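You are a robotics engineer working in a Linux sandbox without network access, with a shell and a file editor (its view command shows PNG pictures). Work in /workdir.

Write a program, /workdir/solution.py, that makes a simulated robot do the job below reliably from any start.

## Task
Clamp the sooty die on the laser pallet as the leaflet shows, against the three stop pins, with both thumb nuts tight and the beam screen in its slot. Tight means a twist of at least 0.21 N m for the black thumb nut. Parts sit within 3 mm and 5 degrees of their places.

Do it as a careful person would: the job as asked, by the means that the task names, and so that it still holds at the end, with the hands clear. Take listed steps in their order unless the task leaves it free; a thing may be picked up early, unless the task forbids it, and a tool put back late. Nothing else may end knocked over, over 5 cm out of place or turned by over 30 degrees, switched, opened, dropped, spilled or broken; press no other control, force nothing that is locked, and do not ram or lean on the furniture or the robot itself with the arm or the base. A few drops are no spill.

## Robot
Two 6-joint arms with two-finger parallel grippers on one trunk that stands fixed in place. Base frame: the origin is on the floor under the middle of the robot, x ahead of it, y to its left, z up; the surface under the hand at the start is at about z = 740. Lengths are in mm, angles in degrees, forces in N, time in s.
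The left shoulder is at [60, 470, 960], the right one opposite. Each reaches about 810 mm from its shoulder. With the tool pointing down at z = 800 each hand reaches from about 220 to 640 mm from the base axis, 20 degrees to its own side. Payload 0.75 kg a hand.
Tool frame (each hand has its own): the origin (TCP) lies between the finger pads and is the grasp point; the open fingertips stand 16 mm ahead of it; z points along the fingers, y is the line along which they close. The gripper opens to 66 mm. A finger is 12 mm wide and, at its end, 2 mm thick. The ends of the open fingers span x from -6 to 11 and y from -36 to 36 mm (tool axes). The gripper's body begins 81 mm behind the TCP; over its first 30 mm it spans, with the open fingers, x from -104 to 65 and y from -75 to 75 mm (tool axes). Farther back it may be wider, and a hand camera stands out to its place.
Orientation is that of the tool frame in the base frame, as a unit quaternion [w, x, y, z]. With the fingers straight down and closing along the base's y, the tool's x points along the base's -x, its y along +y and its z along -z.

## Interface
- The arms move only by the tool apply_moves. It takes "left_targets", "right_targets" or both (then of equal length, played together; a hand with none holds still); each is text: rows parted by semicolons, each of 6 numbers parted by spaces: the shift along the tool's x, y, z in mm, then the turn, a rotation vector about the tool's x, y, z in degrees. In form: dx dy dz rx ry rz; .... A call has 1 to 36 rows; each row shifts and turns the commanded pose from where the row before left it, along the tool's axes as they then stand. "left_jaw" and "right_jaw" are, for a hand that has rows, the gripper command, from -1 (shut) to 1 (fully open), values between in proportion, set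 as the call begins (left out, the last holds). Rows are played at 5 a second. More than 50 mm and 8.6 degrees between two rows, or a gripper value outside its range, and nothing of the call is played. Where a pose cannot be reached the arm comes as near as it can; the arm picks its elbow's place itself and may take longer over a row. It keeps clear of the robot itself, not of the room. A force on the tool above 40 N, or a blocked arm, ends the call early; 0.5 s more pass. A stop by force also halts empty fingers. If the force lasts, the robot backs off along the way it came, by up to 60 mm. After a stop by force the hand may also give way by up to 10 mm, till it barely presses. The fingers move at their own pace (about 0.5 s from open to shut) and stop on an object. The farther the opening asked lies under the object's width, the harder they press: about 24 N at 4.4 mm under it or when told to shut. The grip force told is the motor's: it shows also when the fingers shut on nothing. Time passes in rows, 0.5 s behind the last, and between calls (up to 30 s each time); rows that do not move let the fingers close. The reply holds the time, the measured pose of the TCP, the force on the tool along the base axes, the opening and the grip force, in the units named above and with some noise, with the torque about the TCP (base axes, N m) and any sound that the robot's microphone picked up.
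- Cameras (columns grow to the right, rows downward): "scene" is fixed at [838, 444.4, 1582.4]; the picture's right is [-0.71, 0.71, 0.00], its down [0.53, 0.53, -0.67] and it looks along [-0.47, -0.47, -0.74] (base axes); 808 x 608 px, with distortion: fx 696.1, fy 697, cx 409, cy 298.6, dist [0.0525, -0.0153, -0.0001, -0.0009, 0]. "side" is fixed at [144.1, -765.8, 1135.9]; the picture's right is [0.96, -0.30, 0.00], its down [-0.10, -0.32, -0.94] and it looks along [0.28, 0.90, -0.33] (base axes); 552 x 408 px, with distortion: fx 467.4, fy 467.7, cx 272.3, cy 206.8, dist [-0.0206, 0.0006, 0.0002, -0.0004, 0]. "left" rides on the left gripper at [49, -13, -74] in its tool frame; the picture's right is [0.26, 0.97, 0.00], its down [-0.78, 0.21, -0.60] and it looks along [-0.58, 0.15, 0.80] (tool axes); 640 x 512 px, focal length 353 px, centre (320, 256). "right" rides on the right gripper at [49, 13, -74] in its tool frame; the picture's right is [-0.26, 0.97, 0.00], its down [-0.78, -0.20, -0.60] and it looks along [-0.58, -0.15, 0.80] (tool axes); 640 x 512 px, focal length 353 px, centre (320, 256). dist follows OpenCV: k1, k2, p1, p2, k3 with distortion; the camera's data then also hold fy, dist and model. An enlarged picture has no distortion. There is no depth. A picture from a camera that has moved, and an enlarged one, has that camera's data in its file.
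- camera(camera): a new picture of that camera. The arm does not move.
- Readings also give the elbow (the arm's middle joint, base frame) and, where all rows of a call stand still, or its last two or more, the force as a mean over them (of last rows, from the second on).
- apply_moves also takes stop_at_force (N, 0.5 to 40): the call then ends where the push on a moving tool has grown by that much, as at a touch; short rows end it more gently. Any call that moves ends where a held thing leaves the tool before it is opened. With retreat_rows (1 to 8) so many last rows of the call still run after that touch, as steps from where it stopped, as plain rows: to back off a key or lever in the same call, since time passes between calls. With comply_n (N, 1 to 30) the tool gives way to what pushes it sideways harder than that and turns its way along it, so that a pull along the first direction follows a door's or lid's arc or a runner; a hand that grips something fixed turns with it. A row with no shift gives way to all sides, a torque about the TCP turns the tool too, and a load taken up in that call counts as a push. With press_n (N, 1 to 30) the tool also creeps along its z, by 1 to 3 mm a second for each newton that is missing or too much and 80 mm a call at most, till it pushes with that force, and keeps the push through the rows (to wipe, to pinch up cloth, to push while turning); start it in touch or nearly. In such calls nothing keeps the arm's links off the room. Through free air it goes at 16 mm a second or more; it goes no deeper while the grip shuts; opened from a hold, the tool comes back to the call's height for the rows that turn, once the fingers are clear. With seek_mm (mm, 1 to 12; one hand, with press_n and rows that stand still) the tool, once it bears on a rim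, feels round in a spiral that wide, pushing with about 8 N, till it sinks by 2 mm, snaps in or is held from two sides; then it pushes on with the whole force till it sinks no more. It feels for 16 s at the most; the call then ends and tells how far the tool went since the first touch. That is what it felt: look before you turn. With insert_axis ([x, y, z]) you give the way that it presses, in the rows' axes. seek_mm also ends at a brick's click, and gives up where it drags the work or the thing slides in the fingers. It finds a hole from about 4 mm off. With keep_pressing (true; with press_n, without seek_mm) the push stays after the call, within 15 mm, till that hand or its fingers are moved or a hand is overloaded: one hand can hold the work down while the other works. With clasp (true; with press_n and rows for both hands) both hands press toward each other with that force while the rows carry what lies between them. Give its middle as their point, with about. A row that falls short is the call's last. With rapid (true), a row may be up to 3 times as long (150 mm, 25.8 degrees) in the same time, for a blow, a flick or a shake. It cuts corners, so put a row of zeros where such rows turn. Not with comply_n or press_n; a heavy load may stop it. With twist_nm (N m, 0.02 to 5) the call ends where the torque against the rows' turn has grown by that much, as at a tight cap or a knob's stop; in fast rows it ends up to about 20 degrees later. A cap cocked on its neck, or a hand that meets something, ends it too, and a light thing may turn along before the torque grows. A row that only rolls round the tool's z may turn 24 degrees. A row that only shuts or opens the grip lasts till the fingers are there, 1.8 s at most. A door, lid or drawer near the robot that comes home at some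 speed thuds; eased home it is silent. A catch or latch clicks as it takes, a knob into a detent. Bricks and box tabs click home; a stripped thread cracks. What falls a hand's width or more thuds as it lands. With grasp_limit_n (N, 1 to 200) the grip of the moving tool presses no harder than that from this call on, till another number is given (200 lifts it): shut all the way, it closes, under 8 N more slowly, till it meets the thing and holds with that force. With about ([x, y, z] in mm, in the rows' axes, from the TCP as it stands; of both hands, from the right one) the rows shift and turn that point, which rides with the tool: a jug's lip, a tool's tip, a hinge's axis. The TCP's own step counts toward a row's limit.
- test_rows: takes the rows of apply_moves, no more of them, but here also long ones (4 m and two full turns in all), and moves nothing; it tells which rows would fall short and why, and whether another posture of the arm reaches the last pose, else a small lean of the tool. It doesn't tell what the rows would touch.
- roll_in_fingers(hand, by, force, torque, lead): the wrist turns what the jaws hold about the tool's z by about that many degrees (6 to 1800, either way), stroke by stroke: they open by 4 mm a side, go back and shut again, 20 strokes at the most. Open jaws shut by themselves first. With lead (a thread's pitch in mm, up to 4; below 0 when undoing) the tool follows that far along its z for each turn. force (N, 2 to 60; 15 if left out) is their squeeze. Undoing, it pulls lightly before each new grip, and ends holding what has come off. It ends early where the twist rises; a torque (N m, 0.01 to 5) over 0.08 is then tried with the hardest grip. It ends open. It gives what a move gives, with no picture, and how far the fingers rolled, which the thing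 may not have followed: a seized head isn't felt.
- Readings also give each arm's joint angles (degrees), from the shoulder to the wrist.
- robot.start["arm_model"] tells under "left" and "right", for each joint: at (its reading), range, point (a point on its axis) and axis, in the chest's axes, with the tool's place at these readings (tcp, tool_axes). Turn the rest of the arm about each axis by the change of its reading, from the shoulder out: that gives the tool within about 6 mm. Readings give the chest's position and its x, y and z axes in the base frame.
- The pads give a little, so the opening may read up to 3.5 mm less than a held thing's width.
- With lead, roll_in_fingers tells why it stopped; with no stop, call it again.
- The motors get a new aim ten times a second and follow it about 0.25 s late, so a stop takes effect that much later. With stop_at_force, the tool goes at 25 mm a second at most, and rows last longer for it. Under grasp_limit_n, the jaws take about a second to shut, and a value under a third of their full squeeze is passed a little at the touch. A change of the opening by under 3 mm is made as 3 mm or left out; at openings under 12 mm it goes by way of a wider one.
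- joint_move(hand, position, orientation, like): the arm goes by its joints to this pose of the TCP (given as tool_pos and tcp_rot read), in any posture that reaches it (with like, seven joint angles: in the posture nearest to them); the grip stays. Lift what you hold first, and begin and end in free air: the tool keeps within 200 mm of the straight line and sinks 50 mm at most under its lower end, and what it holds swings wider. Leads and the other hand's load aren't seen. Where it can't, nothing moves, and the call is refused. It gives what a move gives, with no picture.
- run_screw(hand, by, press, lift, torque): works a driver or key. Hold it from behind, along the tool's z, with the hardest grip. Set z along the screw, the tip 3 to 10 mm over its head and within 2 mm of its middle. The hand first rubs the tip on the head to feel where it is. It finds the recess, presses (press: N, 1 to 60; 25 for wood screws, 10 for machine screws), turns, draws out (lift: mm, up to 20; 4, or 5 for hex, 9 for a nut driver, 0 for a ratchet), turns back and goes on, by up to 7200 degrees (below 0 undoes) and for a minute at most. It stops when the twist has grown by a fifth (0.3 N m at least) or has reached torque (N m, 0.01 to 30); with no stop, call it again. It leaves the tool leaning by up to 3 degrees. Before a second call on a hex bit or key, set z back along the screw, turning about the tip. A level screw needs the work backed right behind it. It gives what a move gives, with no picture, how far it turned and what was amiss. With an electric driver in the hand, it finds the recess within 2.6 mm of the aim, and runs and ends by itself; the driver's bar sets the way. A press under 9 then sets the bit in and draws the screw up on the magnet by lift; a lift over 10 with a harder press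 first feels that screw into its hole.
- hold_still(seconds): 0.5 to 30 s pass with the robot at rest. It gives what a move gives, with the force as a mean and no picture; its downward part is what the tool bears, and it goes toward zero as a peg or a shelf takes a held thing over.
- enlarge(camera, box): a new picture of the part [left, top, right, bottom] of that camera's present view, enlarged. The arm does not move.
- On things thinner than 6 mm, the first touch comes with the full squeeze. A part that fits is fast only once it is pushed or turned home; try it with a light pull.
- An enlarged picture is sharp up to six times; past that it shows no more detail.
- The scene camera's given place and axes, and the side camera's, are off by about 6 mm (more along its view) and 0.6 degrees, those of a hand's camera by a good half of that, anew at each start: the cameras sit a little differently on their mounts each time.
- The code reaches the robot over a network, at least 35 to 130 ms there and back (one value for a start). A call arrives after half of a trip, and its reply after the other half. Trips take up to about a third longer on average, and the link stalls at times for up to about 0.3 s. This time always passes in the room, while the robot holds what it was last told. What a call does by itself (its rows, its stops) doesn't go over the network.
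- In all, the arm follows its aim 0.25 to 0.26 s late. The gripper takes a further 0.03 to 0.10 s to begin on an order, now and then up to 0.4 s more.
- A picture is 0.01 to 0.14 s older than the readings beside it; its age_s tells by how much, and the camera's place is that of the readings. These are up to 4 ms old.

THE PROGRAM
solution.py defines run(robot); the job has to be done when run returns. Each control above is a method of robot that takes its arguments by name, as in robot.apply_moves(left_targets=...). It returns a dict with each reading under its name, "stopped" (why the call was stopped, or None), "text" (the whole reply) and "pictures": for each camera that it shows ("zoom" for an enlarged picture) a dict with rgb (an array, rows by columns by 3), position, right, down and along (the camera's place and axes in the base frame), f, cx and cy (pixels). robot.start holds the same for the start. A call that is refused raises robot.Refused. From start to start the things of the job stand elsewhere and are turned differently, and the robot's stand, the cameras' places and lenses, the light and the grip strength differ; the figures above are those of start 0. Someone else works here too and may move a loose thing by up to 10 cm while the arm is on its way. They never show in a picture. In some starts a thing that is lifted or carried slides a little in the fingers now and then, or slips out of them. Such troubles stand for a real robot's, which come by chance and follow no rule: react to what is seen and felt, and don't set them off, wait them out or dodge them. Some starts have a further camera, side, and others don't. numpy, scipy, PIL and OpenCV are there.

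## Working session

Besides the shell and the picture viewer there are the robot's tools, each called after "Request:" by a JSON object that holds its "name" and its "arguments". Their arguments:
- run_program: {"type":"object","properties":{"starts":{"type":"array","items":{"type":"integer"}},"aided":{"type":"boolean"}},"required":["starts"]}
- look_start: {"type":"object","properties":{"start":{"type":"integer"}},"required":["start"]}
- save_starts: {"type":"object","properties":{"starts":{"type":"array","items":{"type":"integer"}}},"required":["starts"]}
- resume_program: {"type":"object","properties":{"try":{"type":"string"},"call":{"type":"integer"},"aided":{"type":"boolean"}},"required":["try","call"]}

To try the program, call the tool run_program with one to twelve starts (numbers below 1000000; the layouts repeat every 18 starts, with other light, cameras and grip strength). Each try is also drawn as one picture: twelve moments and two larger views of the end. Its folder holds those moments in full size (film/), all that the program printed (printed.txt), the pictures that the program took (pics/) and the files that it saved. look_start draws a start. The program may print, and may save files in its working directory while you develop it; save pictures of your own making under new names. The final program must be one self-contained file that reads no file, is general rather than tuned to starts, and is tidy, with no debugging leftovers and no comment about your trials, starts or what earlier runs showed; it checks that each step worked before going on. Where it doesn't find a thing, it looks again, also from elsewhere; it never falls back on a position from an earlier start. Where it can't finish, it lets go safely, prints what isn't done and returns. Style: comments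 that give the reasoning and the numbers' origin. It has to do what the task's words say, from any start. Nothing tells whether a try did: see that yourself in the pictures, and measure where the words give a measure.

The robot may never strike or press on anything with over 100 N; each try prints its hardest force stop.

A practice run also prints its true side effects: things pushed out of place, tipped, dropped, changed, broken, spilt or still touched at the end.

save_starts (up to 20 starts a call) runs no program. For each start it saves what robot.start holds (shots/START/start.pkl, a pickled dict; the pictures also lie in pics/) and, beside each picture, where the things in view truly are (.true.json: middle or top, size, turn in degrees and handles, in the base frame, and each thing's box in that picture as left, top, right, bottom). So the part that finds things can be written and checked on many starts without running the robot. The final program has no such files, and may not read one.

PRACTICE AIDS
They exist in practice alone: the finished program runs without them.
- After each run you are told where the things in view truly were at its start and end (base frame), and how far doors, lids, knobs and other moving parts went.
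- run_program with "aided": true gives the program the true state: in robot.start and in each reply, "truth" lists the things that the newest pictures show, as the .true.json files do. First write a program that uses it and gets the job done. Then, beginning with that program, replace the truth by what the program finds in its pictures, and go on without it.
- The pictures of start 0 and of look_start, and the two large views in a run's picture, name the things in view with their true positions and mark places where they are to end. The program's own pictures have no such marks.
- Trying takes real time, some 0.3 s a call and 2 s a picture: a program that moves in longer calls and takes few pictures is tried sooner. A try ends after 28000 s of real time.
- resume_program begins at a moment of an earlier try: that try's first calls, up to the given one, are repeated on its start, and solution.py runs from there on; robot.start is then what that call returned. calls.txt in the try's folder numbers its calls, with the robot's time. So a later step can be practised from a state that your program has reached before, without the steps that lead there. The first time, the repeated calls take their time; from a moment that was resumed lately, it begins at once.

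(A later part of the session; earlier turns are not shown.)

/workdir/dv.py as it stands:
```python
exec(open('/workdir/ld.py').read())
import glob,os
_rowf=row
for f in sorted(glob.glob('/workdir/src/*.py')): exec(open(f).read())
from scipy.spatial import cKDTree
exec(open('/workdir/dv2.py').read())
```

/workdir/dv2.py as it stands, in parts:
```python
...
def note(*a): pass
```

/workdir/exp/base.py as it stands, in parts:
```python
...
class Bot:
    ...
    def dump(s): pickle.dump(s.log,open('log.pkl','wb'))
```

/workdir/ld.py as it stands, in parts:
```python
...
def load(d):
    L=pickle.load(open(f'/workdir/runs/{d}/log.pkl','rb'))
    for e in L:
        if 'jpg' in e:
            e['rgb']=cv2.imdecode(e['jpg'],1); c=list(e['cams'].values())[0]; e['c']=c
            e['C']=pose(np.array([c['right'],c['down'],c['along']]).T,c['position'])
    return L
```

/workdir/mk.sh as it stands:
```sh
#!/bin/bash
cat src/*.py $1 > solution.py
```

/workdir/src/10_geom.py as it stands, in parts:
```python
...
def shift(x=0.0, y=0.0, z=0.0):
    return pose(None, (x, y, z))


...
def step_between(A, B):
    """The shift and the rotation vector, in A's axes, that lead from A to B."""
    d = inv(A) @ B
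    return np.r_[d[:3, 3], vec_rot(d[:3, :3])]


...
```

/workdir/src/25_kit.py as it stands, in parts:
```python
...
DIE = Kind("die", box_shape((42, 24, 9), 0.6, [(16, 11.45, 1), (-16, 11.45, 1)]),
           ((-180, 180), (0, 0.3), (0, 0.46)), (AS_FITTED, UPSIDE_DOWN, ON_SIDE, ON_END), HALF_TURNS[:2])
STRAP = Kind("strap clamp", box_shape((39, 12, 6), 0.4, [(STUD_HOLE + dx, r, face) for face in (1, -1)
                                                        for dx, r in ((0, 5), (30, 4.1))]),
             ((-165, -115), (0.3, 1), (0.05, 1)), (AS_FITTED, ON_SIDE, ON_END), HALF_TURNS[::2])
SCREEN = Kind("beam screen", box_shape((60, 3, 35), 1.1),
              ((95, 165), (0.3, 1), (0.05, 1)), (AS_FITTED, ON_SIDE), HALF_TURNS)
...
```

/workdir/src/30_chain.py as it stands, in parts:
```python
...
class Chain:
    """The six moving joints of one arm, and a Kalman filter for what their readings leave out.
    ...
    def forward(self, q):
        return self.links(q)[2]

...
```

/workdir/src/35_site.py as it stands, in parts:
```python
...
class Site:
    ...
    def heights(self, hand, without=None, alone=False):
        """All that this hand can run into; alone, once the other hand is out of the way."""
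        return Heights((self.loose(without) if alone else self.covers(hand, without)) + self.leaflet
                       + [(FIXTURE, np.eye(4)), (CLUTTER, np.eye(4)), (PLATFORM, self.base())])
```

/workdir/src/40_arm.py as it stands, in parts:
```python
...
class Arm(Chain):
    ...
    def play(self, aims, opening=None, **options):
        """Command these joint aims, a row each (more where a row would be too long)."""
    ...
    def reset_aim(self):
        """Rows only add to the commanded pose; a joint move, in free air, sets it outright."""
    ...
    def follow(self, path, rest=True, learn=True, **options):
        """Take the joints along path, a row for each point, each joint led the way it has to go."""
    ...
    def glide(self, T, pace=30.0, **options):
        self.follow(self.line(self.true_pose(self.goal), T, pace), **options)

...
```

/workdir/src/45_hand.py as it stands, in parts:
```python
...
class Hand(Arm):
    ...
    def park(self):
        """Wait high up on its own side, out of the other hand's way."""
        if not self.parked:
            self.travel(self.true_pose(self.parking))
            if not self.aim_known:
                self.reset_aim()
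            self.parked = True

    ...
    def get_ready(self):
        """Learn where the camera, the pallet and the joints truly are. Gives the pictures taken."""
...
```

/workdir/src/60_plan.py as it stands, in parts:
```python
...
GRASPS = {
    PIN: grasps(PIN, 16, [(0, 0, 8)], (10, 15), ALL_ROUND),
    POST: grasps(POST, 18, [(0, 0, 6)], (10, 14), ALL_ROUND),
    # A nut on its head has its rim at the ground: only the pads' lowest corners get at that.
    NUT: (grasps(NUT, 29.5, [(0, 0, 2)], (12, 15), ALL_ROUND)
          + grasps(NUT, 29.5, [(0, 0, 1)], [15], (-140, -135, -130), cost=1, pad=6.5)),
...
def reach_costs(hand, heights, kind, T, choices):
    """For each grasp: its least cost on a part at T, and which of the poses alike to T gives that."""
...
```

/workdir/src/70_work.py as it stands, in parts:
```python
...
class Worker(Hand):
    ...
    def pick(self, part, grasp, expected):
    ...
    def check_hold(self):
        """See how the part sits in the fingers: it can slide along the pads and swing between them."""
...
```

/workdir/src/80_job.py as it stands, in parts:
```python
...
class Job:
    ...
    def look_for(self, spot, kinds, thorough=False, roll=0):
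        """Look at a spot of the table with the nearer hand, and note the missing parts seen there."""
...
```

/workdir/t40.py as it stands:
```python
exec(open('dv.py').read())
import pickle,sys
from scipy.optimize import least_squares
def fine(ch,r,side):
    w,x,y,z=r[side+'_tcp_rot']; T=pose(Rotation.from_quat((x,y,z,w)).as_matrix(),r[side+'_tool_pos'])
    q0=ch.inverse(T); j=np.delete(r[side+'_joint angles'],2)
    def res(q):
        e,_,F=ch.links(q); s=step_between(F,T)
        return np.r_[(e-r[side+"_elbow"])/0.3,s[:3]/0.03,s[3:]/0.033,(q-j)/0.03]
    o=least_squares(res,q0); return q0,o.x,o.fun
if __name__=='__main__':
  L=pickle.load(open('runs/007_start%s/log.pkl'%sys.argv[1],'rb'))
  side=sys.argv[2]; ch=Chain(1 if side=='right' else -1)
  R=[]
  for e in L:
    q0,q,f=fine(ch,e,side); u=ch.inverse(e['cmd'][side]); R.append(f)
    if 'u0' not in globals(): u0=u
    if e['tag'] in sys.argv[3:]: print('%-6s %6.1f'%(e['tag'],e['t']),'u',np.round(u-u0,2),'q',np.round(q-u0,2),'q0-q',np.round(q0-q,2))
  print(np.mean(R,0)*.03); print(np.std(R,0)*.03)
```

```bash
cd /workdir; cat > exp/e9.py <<'E'

import pickle
def friction_test(robot):
    arms={h:Arm(robot,h) for h in('left','right')}; log=[]
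    q0={'left':np.array([46,40,68,3,68,30.]),'right':np.array([20,40,68,-10,55,-20.])}
    for h,a in arms.items():
        a.follow(list(np.linspace(a.q,q0[h],12)[1:]),learn=False); a.reset_aim()
    def call(tag,ds,**k):
        txt={}
        for h,a in arms.items():
            rows=[]
            for d in ds:
                u=q0[h]+d; rows.append(step_between(a.forward(a.aim),a.forward(u))); a.aim=u
            txt[h+'_targets']=';'.join(' '.join('%.4f'%v for v in r) for r in rows)
        r=robot.apply_moves(**txt,**k); log.append(dict(tag=tag,ds=np.array(ds),q0=q0,**{k:v for k,v in r.items() if k not in('text','pictures','truth')}))
    E=np.eye(6); K=E[5]*1.6
    call('go',[np.zeros(6)]*2)
    for j,s in((4,.12),(2,.15),(3,.12),(0,.08),(1,.35)):
        for d in list(np.arange(1,9)*s)+list(8*s-np.arange(1,9)*s): call('k%d'%j,[E[j]*d+K,E[j]*d])
    rng=np.random.default_rng(0); amp=np.array([.35,2,.9,.5,.7,.5])
    for i in range(50): d=rng.uniform(-1,1,6)*amp; call('rk',[d+K,d])
    for i in range(50): d=rng.uniform(-1,1,6)*amp; call('r',[d,d])
    for i in range(40): d=rng.uniform(-1,1,6)*amp; call('rkk',[d,d,d+K,d])
    for i in range(25):
        d=rng.uniform(-1,1,6)*amp
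        for h,a in arms.items():
            a.aim=q0[h]+d; a.reset_aim()
        log.append(dict(tag='jm',ds=np.array([d]),q0=q0,**{k:v for k,v in a.reply.items() if k not in('text','pictures','truth')}))
    pickle.dump(log,open('log.pkl','wb'))

def die_test(robot):
    job=Job(robot); job.get_ready(); site=job.site; left,a=job.hands
    job.look_for((-100,-130),(DIE,STRAP,SCREEN)); job.look_for((-10,-250),(DIE,STRAP,SCREEN))
    die=[p for p in site.parts if p.kind is DIE][0]
    ch=GRASPS[DIE][:12]; c,P=reach_costs(a,site.heights(a,die),DIE,die.pose,ch); g=c.argmin()
    left.park(); a.pick(die,ch[g],P[g]); a.glide(shift(z=110)@a.tool,12)
    roll=a.q[5]; home=np.array([66,25,80,0,75,roll])
    def go(q,n=10):
        a.follow(list(np.linspace(a.goal,q,n+1)[1:]),learn=False)
    go(home,16)
    for q1,q2,p in((40,60,180),(45,55,180),(50,50,180),(45,55,150),(55,40,180),(50,50,160),(59,35,180),(55,45,155)):
        q=np.array([66,q1,q2,0,p-q1-q2,roll])
        try:
            go(q,14); note('at',q1,q2,p,a.q-q,a.force)
            for k in range(1,5):
                go(q-np.array([0,k,0,0,0,0]),2); note('  up',k,a.q-q,a.force,'aim',a.aim[1]-q[1])
            a.play([a.aim]*8); note('  wait',a.q-q,a.force)
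        except Trouble as t: note('TROUBLE',t)
        try:
            g_=a.q.copy(); g_[4]=min(g_[4]+50,118); a.goal=a.q; go(g_); g_=g_-np.array([0,12,0,0,0,0]); go(g_,12); note('back',a.q-g_); go(home,14)
        except Trouble as t: note('TROUBLE2',t); break
    a.check_hold(); note('hold',step_between(np.eye(4),a.hold))

def run(robot):
    P=[t for t in robot.start['truth'] if t['name']=='laser pallet'][0]['centre']
    D=[t for t in robot.start['truth'] if t['name']=='stop pin'][0]['centre']
    if tuple(D[:2]) in((491,292),(412,391)) and not globals().get('DIE_ONLY'):
        friction_test(robot)
        if D[0]==491: return
        return
    die_test(robot)
E
./mk.sh exp/e9.py; python -c "import solution"; grep -E "start|pallet" all_truth.txt | cut -c1-120 | head -60
```

```text
    laser pallet [424, 30, 794] -90.0 0 [752.0, 835.0]
    laser pallet [474, 80, 794] -90.0 0 [752.0, 835.0]
    pallet leaflet [710, 108, 873] -92.0 0 [740.0, 1005.0]
    laser pallet [474, -20, 794] -90.0 0 [752.0, 835.0]
    laser pallet [424, 80, 794] -90.0 0 [752.0, 835.0]
    pallet leaflet [694, -20, 873] -99.0 0 [740.0, 1005.0]
    laser pallet [474, 80, 794] -90.0 0 [752.0, 835.0]
    laser pallet [424, 80, 794] -90.0 0 [752.0, 835.0]
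    pallet leaflet [672, -31, 873] -81.0 0 [740.0, 1005.0]
    laser pallet [474, 80, 794] -90.0 0 [752.0, 835.0]
    pallet leaflet [703, 137, 873] -86.0 0 [740.0, 1005.0]
    laser pallet [474, 30, 794] -90.0 0 [752.0, 835.0]
    laser pallet [424, 130, 794] -90.0 0 [752.0, 835.0]
    pallet leaflet [660, 27, 873] -88.0 0 [740.0, 1005.0]
    laser pallet [424, 30, 794] -90.0 0 [752.0, 835.0]
    pallet leaflet [659, 43, 873] -79.0 0 [740.0, 1005.0]
    laser pallet [474, 80, 794] -90.0 0 [752.0, 835.0]
    laser pallet [474, 30, 794] -90.0 0 [752.0, 835.0]
    laser pallet [524, 30, 794] -90.0 0 [752.0, 835.0]
    laser pallet [424, 80, 794] -90.0 0 [752.0, 835.0]
    pallet leaflet [706, 27, 873] -75.0 0 [740.0, 1005.0]
    laser pallet [424, 130, 794] -90.0 0 [752.0, 835.0]
    pallet leaflet [706, 150, 873] -96.0 0 [740.0, 1005.0]
    laser pallet [524, 80, 794] -90.0 0 [752.0, 835.0]
    laser pallet [474, 80, 794] -90.0 0 [752.0, 835.0]
    pallet leaflet [743, 113, 873] -102.0 0 [740.0, 1005.0]
    laser pallet [424, -70, 794] -90.0 0 [752.0, 835.0]
    pallet leaflet [651, -157, 873] -88.0 0 [740.0, 1005.0]
```

Request:
{"name": "run_program", "arguments": {"starts": [0,5,3,10,13,2], "aided": true}}

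```text
start 0: the program ran to its end; ended at 288 s after 275 calls; force stops 0; side effects: none; picture: runs/015_start0/film.png
truly, at the start (base frame, mm): stop pin middle [491.0, 292.0, 771.0], turned -36.0 degrees; stop pin middle [424.0, 274.0, 771.0], turned -54.0 degrees; stop pin middle [462.0, 203.0, 771.0], turned -90.0 degrees; sooty die middle [399.0, -154.0, 761.0], turned 73.0 degrees; rest bar middle [454.0, 337.0, 762.0], turned -117.0 degrees; heel post middle [427.0, 237.0, 779.0], turned -55.0 degrees; strap clamp middle [310.0, -65.0, 766.0], turned -90.0 degrees; rest bar middle [355.0, 389.0, 750.0], turned 165.0 degrees; heel post middle [390.0, 359.0, 767.0], turned 8.0 degrees; strap clamp middle [310.0, -198.0, 766.0], turned -90.0 degrees; beam screen middle [472.0, -198.0, 787.0], turned -90.0 degrees; black thumb nut middle [274.0, 183.0, 759.0], turned -128.0 degrees; black thumb nut middle [325.0, 90.0, 759.0], turned -14.0 degrees; laser pallet middle [424.0, 30.0, 794.0], turned -90.0 degrees; cream kit board middle [382.0, 30.0, 754.0], turned -90.0 degrees
truly, at the end (base frame, mm): stop pin middle [491.0, 292.0, 771.0], turned -36.0 degrees; stop pin middle [424.0, 274.0, 771.0], turned -54.0 degrees; stop pin middle [462.0, 203.0, 771.0], turned -90.0 degrees; sooty die middle [399.0, -154.0, 761.0], turned 73.0 degrees; rest bar middle [454.0, 337.0, 762.0], turned -117.0 degrees; heel post middle [427.0, 237.0, 779.0], turned -55.0 degrees; strap clamp middle [310.0, -65.0, 766.0], turned -90.0 degrees; rest bar middle [355.0, 389.0, 750.0], turned 165.0 degrees; heel post middle [390.0, 359.0, 767.0], turned 8.0 degrees; strap clamp middle [310.0, -198.0, 766.0], turned -90.0 degrees; beam screen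 middle [472.0, -198.0, 787.0], turned -90.0 degrees; black thumb nut middle [274.0, 183.0, 759.0], turned -128.0 degrees; black thumb nut middle [325.0, 90.0, 759.0], turned -14.0 degrees; laser pallet middle [424.0, 30.0, 794.0], turned -90.0 degrees; cream kit board middle [382.0, 30.0, 754.0], turned -90.0 degrees; blue t-shirt middle [593.0, -471.0, 786.0], its own corners (two of the hem, then the upper outer ends) [[636.0, -373.0, 742.0], [618.0, -405.0, 741.0], [554.0, -374.0, 771.0], [568.0, -375.0, 744.0]], the middle of its top edge [572.0, -529.0, 819.0], 12% lying open

start 5: the program ran to its end; ended at 289 s after 275 calls; force stops 0; side effects: none; picture: runs/015_start5/film.png
truly, at the start (base frame, mm): stop pin middle [412.0, 391.0, 771.0], turned 115.0 degrees; stop pin middle [431.0, 329.0, 771.0], turned 105.0 degrees; stop pin middle [479.0, 248.0, 771.0], turned 59.0 degrees; sooty die middle [394.0, -148.0, 761.0], turned -90.0 degrees; rest bar middle [521.0, 335.0, 750.0], turned 145.0 degrees; heel post middle [440.0, 377.0, 779.0], turned -172.0 degrees; strap clamp middle [310.0, -15.0, 766.0], turned -90.0 degrees; rest bar middle [469.0, 427.0, 750.0], turned -26.0 degrees; heel post middle [378.0, 431.0, 767.0], turned -103.0 degrees; strap clamp middle [310.0, -148.0, 766.0], turned -90.0 degrees; beam screen middle [472.0, -148.0, 787.0], turned -90.0 degrees; black thumb nut middle [277.0, 194.0, 759.0], turned 42.0 degrees; black thumb nut middle [329.0, 116.0, 759.0], turned 25.0 degrees; laser pallet middle [424.0, 80.0, 794.0], turned -90.0 degrees; cream kit board middle [382.0, 80.0, 754.0], turned -90.0 degrees; pallet leaflet middle [672.0, -31.0, 873.0], turned -81.0 degrees
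truly, at the end (base frame, mm): stop pin middle [412.0, 391.0, 771.0], turned 115.0 degrees; stop pin middle [431.0, 329.0, 771.0], turned 105.0 degrees; stop pin middle [479.0, 248.0, 771.0], turned 59.0 degrees; sooty die middle [394.0, -148.0, 761.0], turned -90.0 degrees; rest bar middle [521.0, 335.0, 750.0], turned 145.0 degrees; heel post middle [440.0, 377.0, 779.0], turned -172.0 degrees; strap clamp middle [310.0, -15.0, 766.0], turned -90.0 degrees; rest bar middle [469.0, 427.0, 750.0], turned -26.0 degrees; heel post middle [378.0, 431.0, 767.0], turned -103.0 degrees; strap clamp middle [310.0, -148.0, 766.0], turned -90.0 degrees; beam screen middle [472.0, -148.0, 787.0], turned -90.0 degrees; black thumb nut middle [277.0, 194.0, 759.0], turned 42.0 degrees; black thumb nut middle [329.0, 116.0, 759.0], turned 25.0 degrees; laser pallet middle [424.0, 80.0, 794.0], turned -90.0 degrees; cream kit board middle [382.0, 80.0, 754.0], turned -90.0 degrees; blue t-shirt middle [593.0, -421.0, 786.0], its own corners (two of the hem, then the upper outer ends) [[636.0, -323.0, 742.0], [617.0, -355.0, 741.0], [553.0, -324.0, 771.0], [567.0, -325.0, 744.0]], the middle of its top edge [572.0, -480.0, 819.0], 12% lying open

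start 3: the program ran to its end; ended at 317 s after 128 calls; force stops 0; side effects: lp die is still touched; picture: runs/015_start3/film.png
truly, at the start (base frame, mm): stop pin middle [481.0, 463.0, 759.0], turned 59.0 degrees; stop pin middle [442.0, 348.0, 771.0], turned 109.0 degrees; stop pin middle [462.0, 253.0, 771.0], turned -90.0 degrees; sooty die middle [394.0, -148.0, 761.0], turned -90.0 degrees; rest bar middle [368.0, 456.0, 750.0], turned 142.0 degrees; heel post middle [421.0, 458.0, 767.0], turned 159.0 degrees; strap clamp middle [310.0, -15.0, 766.0], turned -90.0 degrees; rest bar middle [370.0, 337.0, 762.0], turned -13.0 degrees; heel post middle [454.0, 291.0, 779.0], turned -37.0 degrees; strap clamp middle [310.0, -148.0, 766.0], turned -90.0 degrees; beam screen middle [472.0, -148.0, 787.0], turned -90.0 degrees; black thumb nut middle [271.0, 218.0, 759.0], turned -18.0 degrees; black thumb nut middle [313.0, 136.0, 759.0], turned 113.0 degrees; laser pallet middle [424.0, 80.0, 794.0], turned -90.0 degrees; cream kit board middle [382.0, 80.0, 754.0], turned -90.0 degrees; pallet leaflet middle [694.0, -20.0, 873.0], turned -99.0 degrees
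truly, at the end (base frame, mm): stop pin middle [481.0, 463.0, 759.0], turned 59.0 degrees; stop pin middle [442.0, 348.0, 771.0], turned 109.0 degrees; stop pin middle [462.0, 253.0, 771.0], turned -90.0 degrees; sooty die middle [252.0, -45.0, 915.0], turned -69.0 degrees; rest bar middle [368.0, 456.0, 750.0], turned 142.0 degrees; heel post middle [421.0, 458.0, 767.0], turned 159.0 degrees; strap clamp middle [310.0, -15.0, 766.0], turned -90.0 degrees; rest bar middle [370.0, 337.0, 762.0], turned -13.0 degrees; heel post middle [454.0, 291.0, 779.0], turned -37.0 degrees; strap clamp middle [310.0, -148.0, 766.0], turned -90.0 degrees; beam screen middle [472.0, -148.0, 787.0], turned -90.0 degrees; black thumb nut middle [271.0, 218.0, 759.0], turned -18.0 degrees; black thumb nut middle [313.0, 136.0, 759.0], turned 113.0 degrees; cream kit board middle [382.0, 80.0, 754.0], turned -90.0 degrees; laser pallet middle [424.0, 80.0, 794.0], turned -90.0 degrees; pallet leaflet middle [694.0, -20.0, 873.0], turned -99.0 degrees

start 10: the program ran to its end; ended at 316 s after 124 calls; force stops 1, the hardest at 40 N; side effects: lp die is still touched; picture: runs/015_start10/film.png
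truly, at the start (base frame, mm): stop pin middle [562.0, 357.0, 759.0], turned 13.0 degrees; stop pin middle [500.0, 331.0, 771.0], turned -147.0 degrees; stop pin middle [582.0, 257.0, 748.0], turned -91.0 degrees; sooty die middle [418.0, -100.0, 761.0], turned 90.0 degrees; rest bar middle [466.0, 376.0, 762.0], turned -167.0 degrees; heel post middle [531.0, 459.0, 767.0], turned -46.0 degrees; strap clamp middle [360.0, -15.0, 766.0], turned -90.0 degrees; rest bar middle [388.0, 392.0, 762.0], turned 0.0 degrees; heel post middle [363.0, 283.0, 779.0], turned -157.0 degrees; strap clamp middle [360.0, -148.0, 766.0], turned -90.0 degrees; beam screen middle [522.0, -148.0, 787.0], turned -90.0 degrees; black thumb nut middle [325.0, 235.0, 759.0], turned 109.0 degrees; black thumb nut middle [360.0, 95.0, 759.0], turned -90.0 degrees; cream kit board middle [432.0, 80.0, 754.0], turned -90.0 degrees; laser pallet middle [474.0, 80.0, 794.0], turned -90.0 degrees
truly, at the end (base frame, mm): stop pin middle [562.0, 357.0, 759.0], turned 13.0 degrees; stop pin middle [500.0, 331.0, 771.0], turned -147.0 degrees; stop pin middle [582.0, 257.0, 748.0], turned -91.0 degrees; sooty die middle [254.0, -41.0, 931.0], turned 110.0 degrees; rest bar middle [466.0, 376.0, 762.0], turned -167.0 degrees; heel post middle [531.0, 459.0, 767.0], turned -46.0 degrees; strap clamp middle [360.0, -15.0, 766.0], turned -90.0 degrees; rest bar middle [388.0, 392.0, 762.0], turned 0.0 degrees; heel post middle [363.0, 283.0, 779.0], turned -157.0 degrees; strap clamp middle [360.0, -148.0, 766.0], turned -90.0 degrees; beam screen middle [522.0, -148.0, 787.0], turned -90.0 degrees; black thumb nut middle [325.0, 235.0, 759.0], turned 109.0 degrees; black thumb nut middle [360.0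, 95.0, 759.0], turned -90.0 degrees; cream kit board middle [432.0, 80.0, 754.0], turned -90.0 degrees; laser pallet middle [474.0, 80.0, 794.0], turned -90.0 degrees

start 13: the program ran to its end; ended at 313 s after 121 calls; force stops 0; side effects: lp die is still touched; picture: runs/015_start13/film.png
truly, at the start (base frame, mm): stop pin middle [493.0, 375.0, 771.0], turned 9.0 degrees; stop pin middle [447.0, 292.0, 771.0], turned -44.0 degrees; stop pin middle [432.0, 251.0, 771.0], turned 23.0 degrees; sooty die middle [394.0, -148.0, 761.0], turned -90.0 degrees; rest bar middle [358.0, 373.0, 762.0], turned -5.0 degrees; heel post middle [487.0, 421.0, 767.0], turned 177.0 degrees; strap clamp middle [310.0, -15.0, 766.0], turned -90.0 degrees; rest bar middle [414.0, 350.0, 762.0], turned 21.0 degrees; heel post middle [538.0, 293.0, 749.0], turned 96.0 degrees; strap clamp middle [310.0, -148.0, 766.0], turned -90.0 degrees; beam screen middle [472.0, -148.0, 787.0], turned -90.0 degrees; black thumb nut middle [312.0, 206.0, 759.0], turned -86.0 degrees; black thumb nut middle [275.0, 101.0, 759.0], turned -177.0 degrees; laser pallet middle [424.0, 80.0, 794.0], turned -90.0 degrees; cream kit board middle [382.0, 80.0, 754.0], turned -90.0 degrees; pallet leaflet middle [706.0, 27.0, 873.0], turned -75.0 degrees
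truly, at the end (base frame, mm): stop pin middle [493.0, 375.0, 771.0], turned 9.0 degrees; stop pin middle [447.0, 292.0, 771.0], turned -44.0 degrees; stop pin middle [432.0, 251.0, 771.0], turned 23.0 degrees; sooty die middle [249.0, -40.0, 914.0], turned -70.0 degrees; rest bar middle [358.0, 373.0, 762.0], turned -5.0 degrees; heel post middle [487.0, 421.0, 767.0], turned 177.0 degrees; strap clamp middle [310.0, -15.0, 766.0], turned -90.0 degrees; rest bar middle [414.0, 350.0, 762.0], turned 21.0 degrees; heel post middle [538.0, 293.0, 749.0], turned 96.0 degrees; strap clamp middle [310.0, -148.0, 766.0], turned -90.0 degrees; beam screen middle [472.0, -148.0, 787.0], turned -90.0 degrees; black thumb nut middle [312.0, 206.0, 759.0], turned -86.0 degrees; black thumb nut middle [275.0, 101.0, 759.0], turned -177.0 degrees; cream kit board middle [382.0, 80.0, 754.0], turned -90.0 degrees; laser pallet middle [424.0, 80.0, 794.0], turned -90.0 degrees

start 2: the program ran to its end; ended at 305 s after 120 calls; force stops 1, the hardest at 40 N; side effects: lp die is still touched; picture: runs/015_start2/film.png
truly, at the start (base frame, mm): stop pin middle [503.0, 345.0, 759.0], turned 63.0 degrees; stop pin middle [555.0, 249.0, 759.0], turned 136.0 degrees; stop pin middle [531.0, 133.0, 771.0], turned 6.0 degrees; sooty die middle [439.0, -269.0, 761.0], turned 20.0 degrees; rest bar middle [355.0, 327.0, 746.0], turned 9.0 degrees; heel post middle [547.0, 357.0, 767.0], turned -130.0 degrees; strap clamp middle [360.0, -115.0, 766.0], turned -90.0 degrees; rest bar middle [426.0, 192.0, 762.0], turned 158.0 degrees; heel post middle [453.0, 316.0, 767.0], turned -160.0 degrees; strap clamp middle [360.0, -248.0, 766.0], turned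 -90.0 degrees; beam screen middle [522.0, -248.0, 787.0], turned -90.0 degrees; black thumb nut middle [316.0, 115.0, 759.0], turned 59.0 degrees; black thumb nut middle [319.0, 4.0, 759.0], turned -96.0 degrees; laser pallet middle [474.0, -20.0, 794.0], turned -90.0 degrees; cream kit board middle [432.0, -20.0, 754.0], turned -90.0 degrees
truly, at the end (base frame, mm): stop pin middle [503.0, 345.0, 759.0], turned 63.0 degrees; stop pin middle [555.0, 249.0, 759.0], turned 136.0 degrees; stop pin middle [531.0, 133.0, 771.0], turned 6.0 degrees; sooty die middle [250.0, -42.0, 920.0], turned 56.0 degrees; rest bar middle [355.0, 327.0, 746.0], turned 9.0 degrees; heel post middle [547.0, 357.0, 767.0], turned -130.0 degrees; strap clamp middle [360.0, -115.0, 766.0], turned -90.0 degrees; rest bar middle [426.0, 192.0, 762.0], turned 158.0 degrees; heel post middle [453.0, 316.0, 767.0], turned -160.0 degrees; strap clamp middle [360.0, -248.0, 766.0], turned -90.0 degrees; beam screen middle [522.0, -248.0, 787.0], turned -90.0 degrees; black thumb nut middle [316.0, 115.0, 759.0], turned 59.0 degrees; black thumb nut middle [319.0, 4.0, 759.0], turned -96.0 degrees; cream kit board middle [432.0, -20.0, 754.0], turned -90.0 degrees; laser pallet middle [474.0, -20.0, 794.0], turned -90.0 degrees
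```

```bash
cd /workdir; for s in 3 10 13 2; do echo == $s; grep -E " at |up 4|wait|TROUBLE|back|hold " runs/015_start$s/notes.txt | cut -c11-150 | paste - - - - | awk '{$1=$1};1' | cut -c1-330; done
```

```text
== 3
at 40 60 180 [ 0.14 -0.08 -0.39 -0.14 0.38 -0.09] [ 1.4 4.7 -4.1] up 4 [ 0.11 -3.25 -0.36 -0.1 0.12 0.03] [ 4. 11.1 -3.2] aim -6.03 wait [ 0.09 -3.28 -0.31 -0.09 0.11 0.01] [ 3.93 9.54 -4.25] back [ 0.01 0.27 -0.23 -0.23 -0.42 -0.06]
at 45 55 180 [ 0.03 -0.19 -0.29 -0.04 0.26 -0.05] [ 1.3 3.1 -4.9] up 4 [ 0.04 -3.36 0.02 -0.11 -0.25 -0.13] [ 5.6 11.1 -3.8] aim -6.10 wait [ 0.08 -3.31 -0.09 -0.21 -0.06 0.02] [ 4.88 10.76 -4.6 ] back [ 0.04 0.26 -0.55 0.04 -0.2 0.01]
at 50 50 180 [ 0.14 0.08 -0.72 -0.29 0.35 -0.06] [ 2.4 6.3 -4.2] up 4 [ 0.11 -1.07 -0.74 -0.06 0.3 0.19] [ 6.2 16.3 -8.8] aim -6.15 wait [ 0.19 -1.14 -0.76 -0.08 0.29 0.11] [ 7.32 16. -7.82] back [ 0.14 -0.12 0.46 -0.02 -0.76 0.25]
at 45 55 150 [ 0.12 -0.71 0.79 -0.25 -0.28 0.09] [-3.3 -8.3 -7.2] up 4 [ 0.13 -0.87 0.07 -0.07 -0.26 0.16] [ 8. 19.1 -7.9] aim -6.20 wait [ 0.15 -0.94 0.03 -0.1 -0.18 0.26] [ 5.74 12.99 -9.54] back [ 0.19 0.8 -0.53 -0.18 0.14 0.24]
at 55 40 180 [ 0.22 -0.37 -0.2 -0.09 0.13 0.23] [ 1. 2.7 -4.9] up 4 [ 0.22 -0.64 0.18 -0.27 -0.3 0.25] [ 7.8 16.6 -9.7] aim -6.21 wait [ 0.2 -0.84 0.32 -0.18 -0.38 0.22] [ 6.33 14.35 -10.46] back [ 0.25 -0.42 0.99 -0.01 -0.92 0.19]
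at 50 50 160 [ 0.28 -1.07 1.44 -0.14 -1.03 0.41] [ 0.5 -1.2 -4.6] up 4 [ 0.3 -1.25 0.05 -0.1 -0.05 0.22] [ 8.1 19.8 -7.9] aim -6.23 wait [ 0.31 -1.41 0.28 -0.16 -0.34 0.25] [ 8.18 18.46 -7.71] back [ 0.29 -0.06 0.55 -0. -0.91 0.03]
at 59 35 180 [ 0.26 -0.52 0.35 -0.2 -0.26 -0.13] [ 0.8 2.2 -5. ] up 4 [ 0.26 -0.63 -0.24 -0.09 -0.16 0.18] [ 6.6 15.5 -10.2] aim -6.24 wait [ 0.28 -0.98 0.24 -0.13 -0.51 0.2 ] [ 7.12 15.73 -9.92] back [ 0.23 -0.57 1.41 0.06 -1.29 0.27]
at 55 45 155 [ 0.28 -0.14 -0.33 -0.18 -0.05 -0.01] [ 4.2 7.1 -2.9] up 4 [ 0.26 -0.42 -0.44 0.18 0.06 -0.16] [11.3 26.5 -9.7] aim -6.29 wait [ 0.19 -0.47 -0.2 0.37 -0.05 -0.31] [11.48 26.51 -9.1 ] back [ 0.35 0.39 0.49 -0.04 -0.82 0.28]
hold [ 4.83 -0.01 14.27 0.29 179.54 0.05]
== 10
at 40 60 180 [-0.06 0.11 -0.87 -0.02 0.65 -0.13] [-1.9 -3.2 -7. ] up 4 [-0.02 -3.19 -0.45 -0.18 -0.07 -0.1 ] [ 0.8 2.4 -7.8] aim -6.34 wait [-0.03 -3.31 -0.34 -0.18 -0.06 -0.11] [ 0.03 0.23 -7.55] back [-0.1 0.05 -0.35 0.04 -0.25 0. ]
at 45 55 180 [-0.14 -0.11 -0.55 -0.18 0.34 -0.18] [ 1.4 -0.4 -4.5] up 4 [-0.04 -3.38 -0.5 -0.04 0.25 -0.14] [ 2.7 7. -4.7] aim -6.41 wait [-0.05 -3.37 -0.55 -0.04 0.3 -0.06] [ 2.65 6.43 -5.08] back [-0.07 0.21 -0.41 -0.12 -0.21 -0.12]
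at 50 50 180 [-0.16 -0.2 -0.43 -0.09 0.18 -0.22] [ 4.4 8.2 -4.2] up 4 [ 0.01 -3.29 -0.15 -0.13 -0.04 -0.07] [-0.9 -2.7 -8.1] aim -6.47 wait [ 0.03 -3.28 -0.35 -0.14 0.14 -0.06] [-2.15 -5.08 -8.46] back [-0.01 -0.37 0.57 -0.22 -0.73 -0.13]
at 45 55 150 [-0.13 -0.45 0.1 0.06 0.29 -0.32] [-1.3 -5. -6.3] up 4 [-0.1 -0.64 -0.18 0.13 0.03 -0.26] [ 7. 15.8 -9. ] aim -6.52 wait [-0.03 -0.79 -0.06 -0.19 -0.01 -0.15] [ 7.04 14.87 -9.55] back [ 0. 0.45 -0.03 -0.18 -0.22 0.04]
at 55 40 180 [-0.04 -0.79 0.14 -0.07 0.32 -0.12] [ -5.8 -11.6 -7. ] up 4 [-0.04 -1.09 0.81 -0.07 -0.63 -0.05] [ 9. 17.3 -10.2] aim -6.52 wait [-0.04 -1.18 0.76 -0.07 -0.5 -0.04] [ 6.16 14.3 -10.43] back [-0.05 -0.46 0.98 -0.14 -0.94 0.01]
at 50 50 160 [-0.02 -0.58 0.11 -0.08 0.14 -0.04] [-2.1 -2.2 -5.8] up 4 [ 0.04 -0.83 0.82 -0.17 -0.55 0.12] [10.2 25.2 -9.4] aim -6.54 wait [-0.01 -0.93 0.81 -0.21 -0.18 0.02] [ 5.76 13.08 -11.25] back [-0.06 -0.7 0.87 -0.02 -0.79 -0.01]
at 59 35 180 [-0.06 -1.29 1.3 -0.25 -0.67 -0.12] [ 3.2 5.9 -4.2] TROUBLE the right arm was stopped: stopped in row 5 (right hand): the force on the tool passed its limit at 40 N (the readings are from aft back [ 0.11 -1.59 0.12 -0.04 -0.4 0.16] at 55 45 155 [ 0.02 -1.53 -1.58 0.05 0.81 -0.13] [ 4.6 9.6 -3.9]
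up 4 [ 0.07 -1.75 -0.48 0.03 -0.05 -0.07] [ 12.1 26.6 -10.5] aim -6.61 wait [ 0.07 -1.84 -0.49 0.02 0.04 -0.06] [ 9.17 20.59 -10.34] back [ 0.12 -0.98 -0.73 -0.26 -0.04 0.15] hold [ 4.43 -0.47 14. 0.07 179.58 1.05]
== 13
at 40 60 180 [ 0.1 -0.36 0. -0.07 0.02 0.19] [-1.8 -2.1 -6.2] up 4 [ 0.07 -3.32 -0.52 -0.01 0.22 0.21] [ 1.7 4.7 -5.3] aim -6.22 wait [ 0.07 -3.32 -0.56 -0.01 0.27 0.21] [ 1.97 4.55 -5.5 ] back [-0. 0.33 -0.36 -0.02 0.01 -0.12]
at 45 55 180 [ 0.06 -0.13 -0.59 -0.25 0.65 0.02] [ -3.9 -10.1 -6.6] up 4 [ 0.09 -3.36 -0.27 -0.32 0.19 -0.04] [-1. -1.2 -7.6] aim -6.29 wait [ 0.13 -3.27 -0.57 -0.32 0.4 -0.01] [-0.39 -0.89 -7.67] back [ 0.16 0.49 -0.59 -0.11 0.12 0.2 ]
at 50 50 180 [ 0.23 0.11 -1.05 -0.11 0.97 0.16] [ -4.9 -10.3 -6.7] up 4 [ 0.14 -3.42 -0.39 -0.14 0.09 0.05] [ 5.6 12.2 -3.4] aim -6.35 wait [ 0.1 -3.53 -0.15 -0.03 -0.05 -0.01] [ 5.18 11.88 -4.23] back [ 0.1 0.2 -0.07 -0.11 -0.33 0.03]
at 45 55 150 [ 0.17 -0.07 -0.52 -0.56 0.56 0.28] [-2. -4.2 -6.8] up 4 [ 0.16 -0.24 -0.75 -0.46 0.45 0.46] [ 5.4 9.8 -10.2] aim -6.40 wait [ 0.15 -0.31 -0.94 -0.32 0.69 0.39] [ 4.14 9.25 -10.52] back [ 0.21 0.52 -0.12 -0.2 -0.01 0.34]
at 55 40 180 [ 0.28 0.44 -0.98 -0.25 0.47 0.53] [ 4.1 10.2 -4.3] up 4 [ 0.13 -0.05 -0.39 -0.2 0.01 0.22] [13.1 31.6 -9.3] aim -6.40 wait [ 0.12 -0.13 -0.28 -0.2 -0.02 0.21] [13.29 30.09 -8.53] back [ 0.2 0.75 -0.83 -0.09 0.12 0.42]
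at 50 50 160 [ 0.27 0.08 -0.62 -0.53 0.54 0.54] [-3.1 -6.5 -6.3] up 4 [ 0.21 -0.13 -0.99 -0.42 0.39 0.51] [ 4.4 10.8 -9.7] aim -6.42 wait [ 0.15 -0.33 -0.94 -0.29 0.41 0.4 ] [ 3.86 9.42 -10.93] back [ 0.18 0.62 -0.58 -0.24 -0.18 0.34]
at 59 35 180 [ 0.26 0.48 -1.43 -0.16 0.75 0.5 ] [ 4.5 9.3 -4.5] up 4 [ 0.14 0.13 -1.55 -0.13 0.75 0.22] [14.3 30.1 -9. ] aim -6.44 wait [ 0.16 0.04 -1.43 -0.13 0.71 0.24] [12.74 28.78 -8.36] back [ 0.15 1.55 -1.24 -0.28 0.3 0.05]
at 55 45 155 [ 0.18 -0.03 -1.1 -0.01 0.94 0.09] [ -5.7 -13. -6.1] up 4 [ 0.22 -0.16 -0.52 -0.76 0.6 0.69] [ 5.4 8.7 -12.3] aim -6.49 wait [ 0.24 -0.14 -0.83 -0.77 0.77 0.61] [ 4.18 9.33 -11.75] back [ 0.19 0.44 -0.46 -0.16 -0.17 0.21]
hold [ 4.93 0.02 14.21 0.22 179.8 -0.1 ]
== 2
at 40 60 180 [-0.01 0.05 -0.7 -0.13 0.31 -0.03] [ 1.6 3.9 -5.1] up 4 [ 0.08 -3.24 -0.49 -0.14 -0.12 -0.1 ] [-0.2 0.7 -6.7] aim -6.07 wait [ 0.09 -3.26 -0.55 -0.14 -0.04 -0.09] [ 0.45 1.13 -6.84] back [ 0.15 0.55 -0.74 -0.07 0.04 0.19]
at 45 55 180 [ 0.07 0.23 -0.91 -0.07 0.59 0.3 ] [-1.2 -0.3 -6.3] up 4 [ 0.08 -3.32 -0.13 -0.01 -0.21 0.29] [ 5. 11.5 -3.7] aim -6.13 wait [ 0.08 -3.35 -0.15 -0.01 -0.17 0.3 ] [ 3.19 6.95 -5.16] back [ 0.2 0.48 -0.66 0.02 -0.09 0.13]
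at 50 50 180 [ 0.1 0.46 -1.14 0.16 0.7 0.03] [ 2.3 6.6 -6. ] up 4 [ 0.14 -3.21 -0.86 0.09 0.32 0.09] [-2.4 -6.5 -7.1] aim -6.19 wait [ 0.16 -3.23 -1.04 0.02 0.44 0.12] [-2.48 -6.18 -7.68] back [ 0.17 0.95 -1.31 -0.06 0.11 0.02]
at 45 55 150 [ 0.06 0.52 -1.04 0.12 -0.08 -0.2 ] [ 2.9 6.8 -4.4] up 4 [ 0.12 0.21 -0.3 0.11 -0.09 -0.09] [10.3 23.2 -9. ] aim -6.24 wait [ 0.15 0.19 -0.43 0.04 0.07 0.13] [ 9.46 22.27 -9.35] back [ 0.13 0.81 -0.79 0.13 0.41 0.12]
at 55 40 180 [ 0.19 0.16 -0.81 0.18 0.5 0.14] [ 2.1 6.6 -4. ] up 4 [ 0.23 -0.47 0.13 -0. -0.4 0.18] [ 5.9 13.9 -10.9] aim -6.24 wait [ 0.23 -0.56 0.03 -0. -0.2 0.19] [ 5.12 11.78 -10.99] back [ 0.18 0.31 -0.34 -0. -0.29 0.2 ]
at 50 50 160 [ 0.15 0.05 -0.35 -0.05 -0.2 0.2 ] [ 3.5 7. -3.8] up 4 [ 0.11 -0.2 -0.36 0.15 0.24 -0.02] [ 7.6 17.2 -9.9] aim -6.26 wait [ 0.14 -0.27 -0.38 0.06 0.25 0.05] [ 8.16 18.84 -9.63] back [ 0.2 0.28 -0.04 -0.08 -0.4 0.07]
at 59 35 180 [ 0.25 0.69 -1.35 0.07 0.75 -0. ] [ 3.4 9.3 -2.7] TROUBLE the right arm was stopped: stopped in row 5 (right hand): the force on the tool passed its limit at 40 N (the readings are from aft back [ 0.04 -1.13 0.45 -0.09 -1.1 0.02] at 55 45 155 [-0.05 -1.75 -0.31 -0.09 -0.2 -0.17] [ 0.2 0.6 -5.9]
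up 4 [-0.08 -1.94 -0.42 0.12 -0.06 -0.17] [ 4.6 9.8 -11.4] aim -6.33 wait [-0.06 -2.06 -0.44 0.01 0.01 -0.1 ] [ 5.77 13.49 -10.26] back [-0.02 -1.01 -0. -0.13 -0.76 -0.2 ] hold [ 5.09 0.05 23.37 0.2 -179.81 1.29]
```

```bash
cd /workdir; cat > t42.py <<'E'
import sys
exec(open('t40.py').read().split("if __name__")[0])
for s in (0,5):
  L=pickle.load(open('runs/015_start%d/log.pkl'%s,'rb'))
  for side in('left','right'):
    ch=Chain(1 if side=='right' else -1)
    Q=np.array([fine(ch,e,side)[1]-e['q0'][side] for e in L]); U=np.array([e['ds'][-1] for e in L]); tags=np.array([e['tag'] for e in L])
    np.savez('fr_%d_%s.npz'%(s,side),Q=Q,U=U,tags=tags,q0=L[0]['q0'][side],t=[e['t'] for e in L])
    if s==5 and side=='left':
        for k in range(81): print(tags[k],U[k],Q[k])
E
python t42.py
```

```text
go [0. 0. 0. 0. 0. 0.] [ 0.02  0.14  0.42  0.03 -0.21  0.17]
k4 [0.   0.   0.   0.   0.12 0.  ] [0.04 0.51 0.42 0.05 0.1  0.12]
k4 [0.   0.   0.   0.   0.24 0.  ] [0.02 0.54 0.37 0.04 0.38 0.33]
k4 [0.   0.   0.   0.   0.36 0.  ] [0.03 0.58 0.31 0.   0.4  0.12]
k4 [0.   0.   0.   0.   0.48 0.  ] [0.01 0.59 0.31 0.03 0.48 0.43]
k4 [0.  0.  0.  0.  0.6 0. ] [0.01 0.58 0.38 0.02 0.58 0.11]
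k4 [0.   0.   0.   0.   0.72 0.  ] [ 0.02  0.59  0.52  0.04  0.48 -0.05]
k4 [0.   0.   0.   0.   0.84 0.  ] [0.02 0.62 0.48 0.03 0.85 0.12]
k4 [0.   0.   0.   0.   0.96 0.  ] [0.02 0.62 0.5  0.04 0.85 0.22]
k4 [0.   0.   0.   0.   0.84 0.  ] [0.03 0.62 0.49 0.01 0.75 0.12]
k4 [0.   0.   0.   0.   0.72 0.  ] [0.02 0.67 0.39 0.04 0.87 0.33]
k4 [0.  0.  0.  0.  0.6 0. ] [-0.01  0.69  0.29  0.12  0.47 -0.07]
k4 [0.   0.   0.   0.   0.48 0.  ] [0.   0.67 0.35 0.08 0.4  0.1 ]
k4 [0.   0.   0.   0.   0.36 0.  ] [0.   0.68 0.35 0.08 0.39 0.1 ]
k4 [0.   0.   0.   0.   0.24 0.  ] [0.01 0.73 0.27 0.08 0.47 0.21]
k4 [0.   0.   0.   0.   0.12 0.  ] [-0.03  0.7   0.3   0.1   0.01  0.13]
k4 [0. 0. 0. 0. 0. 0.] [-0.02  0.72  0.3   0.09 -0.01  0.08]
k2 [0.   0.   0.15 0.   0.   0.  ] [-0.02  0.76  0.33  0.11 -0.03  0.34]
k2 [0.  0.  0.3 0.  0.  0. ] [-0.01  0.77  0.4   0.08  0.04 -0.02]
k2 [0.   0.   0.45 0.   0.   0.  ] [-0.01  0.79  0.46  0.05  0.04  0.09]
k2 [0.  0.  0.6 0.  0.  0. ] [-0.05  0.76  0.73  0.1   0.12  0.12]
k2 [0.   0.   0.75 0.   0.   0.  ] [-0.02  0.81  0.97  0.1  -0.04  0.12]
k2 [0.  0.  0.9 0.  0.  0. ] [-0.02  0.77  1.09  0.05 -0.02  0.19]
k2 [0.   0.   1.05 0.   0.   0.  ] [-0.04  0.76  1.2   0.08 -0.01  0.01]
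k2 [0.  0.  1.2 0.  0.  0. ] [-0.03  0.78  1.42  0.08 -0.1   0.22]
k2 [0.   0.   1.05 0.   0.   0.  ] [-0.02  0.81  1.4   0.07 -0.06  0.18]
k2 [0.  0.  0.9 0.  0.  0. ] [-0.03  0.83  1.37  0.09  0.15  0.07]
k2 [0.   0.   0.75 0.   0.   0.  ] [-0.03  0.83  1.28  0.12  0.06  0.01]
k2 [0.  0.  0.6 0.  0.  0. ] [-0.02  0.84  1.22  0.07  0.07  0.08]
k2 [0.   0.   0.45 0.   0.   0.  ] [-0.04  0.83  1.03  0.09  0.15  0.01]
k2 [0.  0.  0.3 0.  0.  0. ] [-0.04  0.87  0.78  0.12  0.19  0.12]
k2 [0.   0.   0.15 0.   0.   0.  ] [-0.05  0.87  0.62  0.1   0.18  0.01]
k2 [0. 0. 0. 0. 0. 0.] [-0.04  0.9   0.42  0.12  0.17  0.44]
k3 [0.   0.   0.   0.12 0.   0.  ] [-0.02  0.91  0.39  0.06  0.18  0.09]
k3 [0.   0.   0.   0.24 0.   0.  ] [-0.04  0.92  0.38  0.11  0.15  0.33]
k3 [0.   0.   0.   0.36 0.   0.  ] [-0.02  0.91  0.37  0.31  0.11  0.31]
k3 [0.   0.   0.   0.48 0.   0.  ] [-0.    0.86  0.42  0.39  0.02  0.35]
k3 [0.  0.  0.  0.6 0.  0. ] [0.   0.86 0.42 0.4  0.12 0.09]
k3 [0.   0.   0.   0.72 0.   0.  ] [-0.03  0.88  0.39  0.73 -0.01  0.34]
k3 [0.   0.   0.   0.84 0.   0.  ] [-0.02  0.88  0.4   0.73  0.18  0.24]
k3 [0.   0.   0.   0.96 0.   0.  ] [0.01 0.93 0.3  0.88 0.2  0.34]
k3 [0.   0.   0.   0.84 0.   0.  ] [-0.    0.93  0.29  0.91  0.18  0.22]
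k3 [0.   0.   0.   0.72 0.   0.  ] [-0.02  0.93  0.28  0.93  0.13 -0.06]
k3 [0.  0.  0.  0.6 0.  0. ] [0.   0.94 0.32 0.49 0.01 0.4 ]
k3 [0.   0.   0.   0.48 0.   0.  ] [0.   0.95 0.32 0.5  0.04 0.07]
k3 [0.   0.   0.   0.36 0.   0.  ] [-0.01  0.98  0.27  0.53  0.1  -0.09]
k3 [0.   0.   0.   0.24 0.   0.  ] [-0.    0.96  0.29  0.18 -0.03  0.45]
k3 [0.   0.   0.   0.12 0.   0.  ] [0.03 0.95 0.28 0.11 0.18 0.15]
k3 [0. 0. 0. 0. 0. 0.] [0.02 0.97 0.27 0.14 0.14 0.25]
k0 [0.08 0.   0.   0.   0.   0.  ] [0.01 0.98 0.27 0.14 0.07 0.24]
k0 [0.16 0.   0.   0.   0.   0.  ] [0.04 0.98 0.18 0.09 0.26 0.11]
k0 [0.24 0.   0.   0.   0.   0.  ] [0.05 0.99 0.19 0.15 0.1  0.26]
k0 [0.32 0.   0.   0.   0.   0.  ] [ 0.11  1.    0.19  0.15 -0.03  0.03]
k0 [0.4 0.  0.  0.  0.  0. ] [0.18 0.99 0.2  0.12 0.08 0.43]
k0 [0.48 0.   0.   0.   0.   0.  ] [0.23 1.   0.22 0.13 0.09 0.03]
k0 [0.56 0.   0.   0.   0.   0.  ] [ 0.28  1.    0.36  0.12 -0.05  0.21]
k0 [0.64 0.   0.   0.   0.   0.  ] [0.39 1.03 0.37 0.16 0.14 0.04]
k0 [0.56 0.   0.   0.   0.   0.  ] [ 0.4   1.05  0.35  0.13  0.15 -0.05]
k0 [0.48 0.   0.   0.   0.   0.  ] [0.4  1.08 0.3  0.15 0.15 0.21]
k0 [0.4 0.  0.  0.  0.  0. ] [0.41 1.07 0.3  0.12 0.12 0.11]
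k0 [0.32 0.   0.   0.   0.   0.  ] [0.4  1.07 0.31 0.12 0.12 0.11]
k0 [0.24 0.   0.   0.   0.   0.  ] [0.29 1.01 0.34 0.14 0.21 0.22]
k0 [0.16 0.   0.   0.   0.   0.  ] [0.24 1.04 0.33 0.13 0.15 0.24]
k0 [0.08 0.   0.   0.   0.   0.  ] [ 0.15  1.01  0.37  0.15 -0.    0.04]
k0 [0. 0. 0. 0. 0. 0.] [ 0.02  1.05  0.39  0.14 -0.08 -0.07]
k1 [0.   0.35 0.   0.   0.   0.  ] [0.02 1.06 0.33 0.1  0.01 0.04]
k1 [0.  0.7 0.  0.  0.  0. ] [0.04 1.36 0.26 0.1  0.28 0.11]
k1 [0.   1.05 0.   0.   0.   0.  ] [ 0.02  1.39  0.29  0.14 -0.01  0.09]
k1 [0.  1.4 0.  0.  0.  0. ] [ 0.    1.47  0.46  0.15 -0.23  0.23]
k1 [0.   1.75 0.   0.   0.   0.  ] [ 0.01  2.1   0.47  0.11 -0.17 -0.2 ]
k1 [0.  2.1 0.  0.  0.  0. ] [-0.01  2.62  0.37  0.11  0.18  0.34]
k1 [0.   2.45 0.   0.   0.   0.  ] [0.01 3.07 0.21 0.1  0.11 0.02]
k1 [0.  2.8 0.  0.  0.  0. ] [-0.01  3.36  0.21  0.1   0.34  0.11]
k1 [0.   2.45 0.   0.   0.   0.  ] [-0.    3.36  0.2   0.08  0.19  0.12]
k1 [0.  2.1 0.  0.  0.  0. ] [-0.01  3.37  0.19  0.08  0.18  0.23]
k1 [0.   1.75 0.   0.   0.   0.  ] [-0.02  3.41  0.22  0.12  0.01 -0.17]
k1 [0.  1.4 0.  0.  0.  0. ] [-0.01  3.4   0.22  0.13  0.2   0.16]
k1 [0.   1.05 0.   0.   0.   0.  ] [-0.05  3.38  0.42  0.14 -0.3   0.02]
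k1 [0.  0.7 0.  0.  0.  0. ] [-0.06  3.36  0.34  0.19  0.13 -0.14]
k1 [0.   0.35 0.   0.   0.   0.  ] [-0.08  3.02  0.18  0.2   0.15 -0.1 ]
k1 [0. 0. 0. 0. 0. 0.] [-0.07  2.5   0.27  0.15 -0.07  0.08]
```

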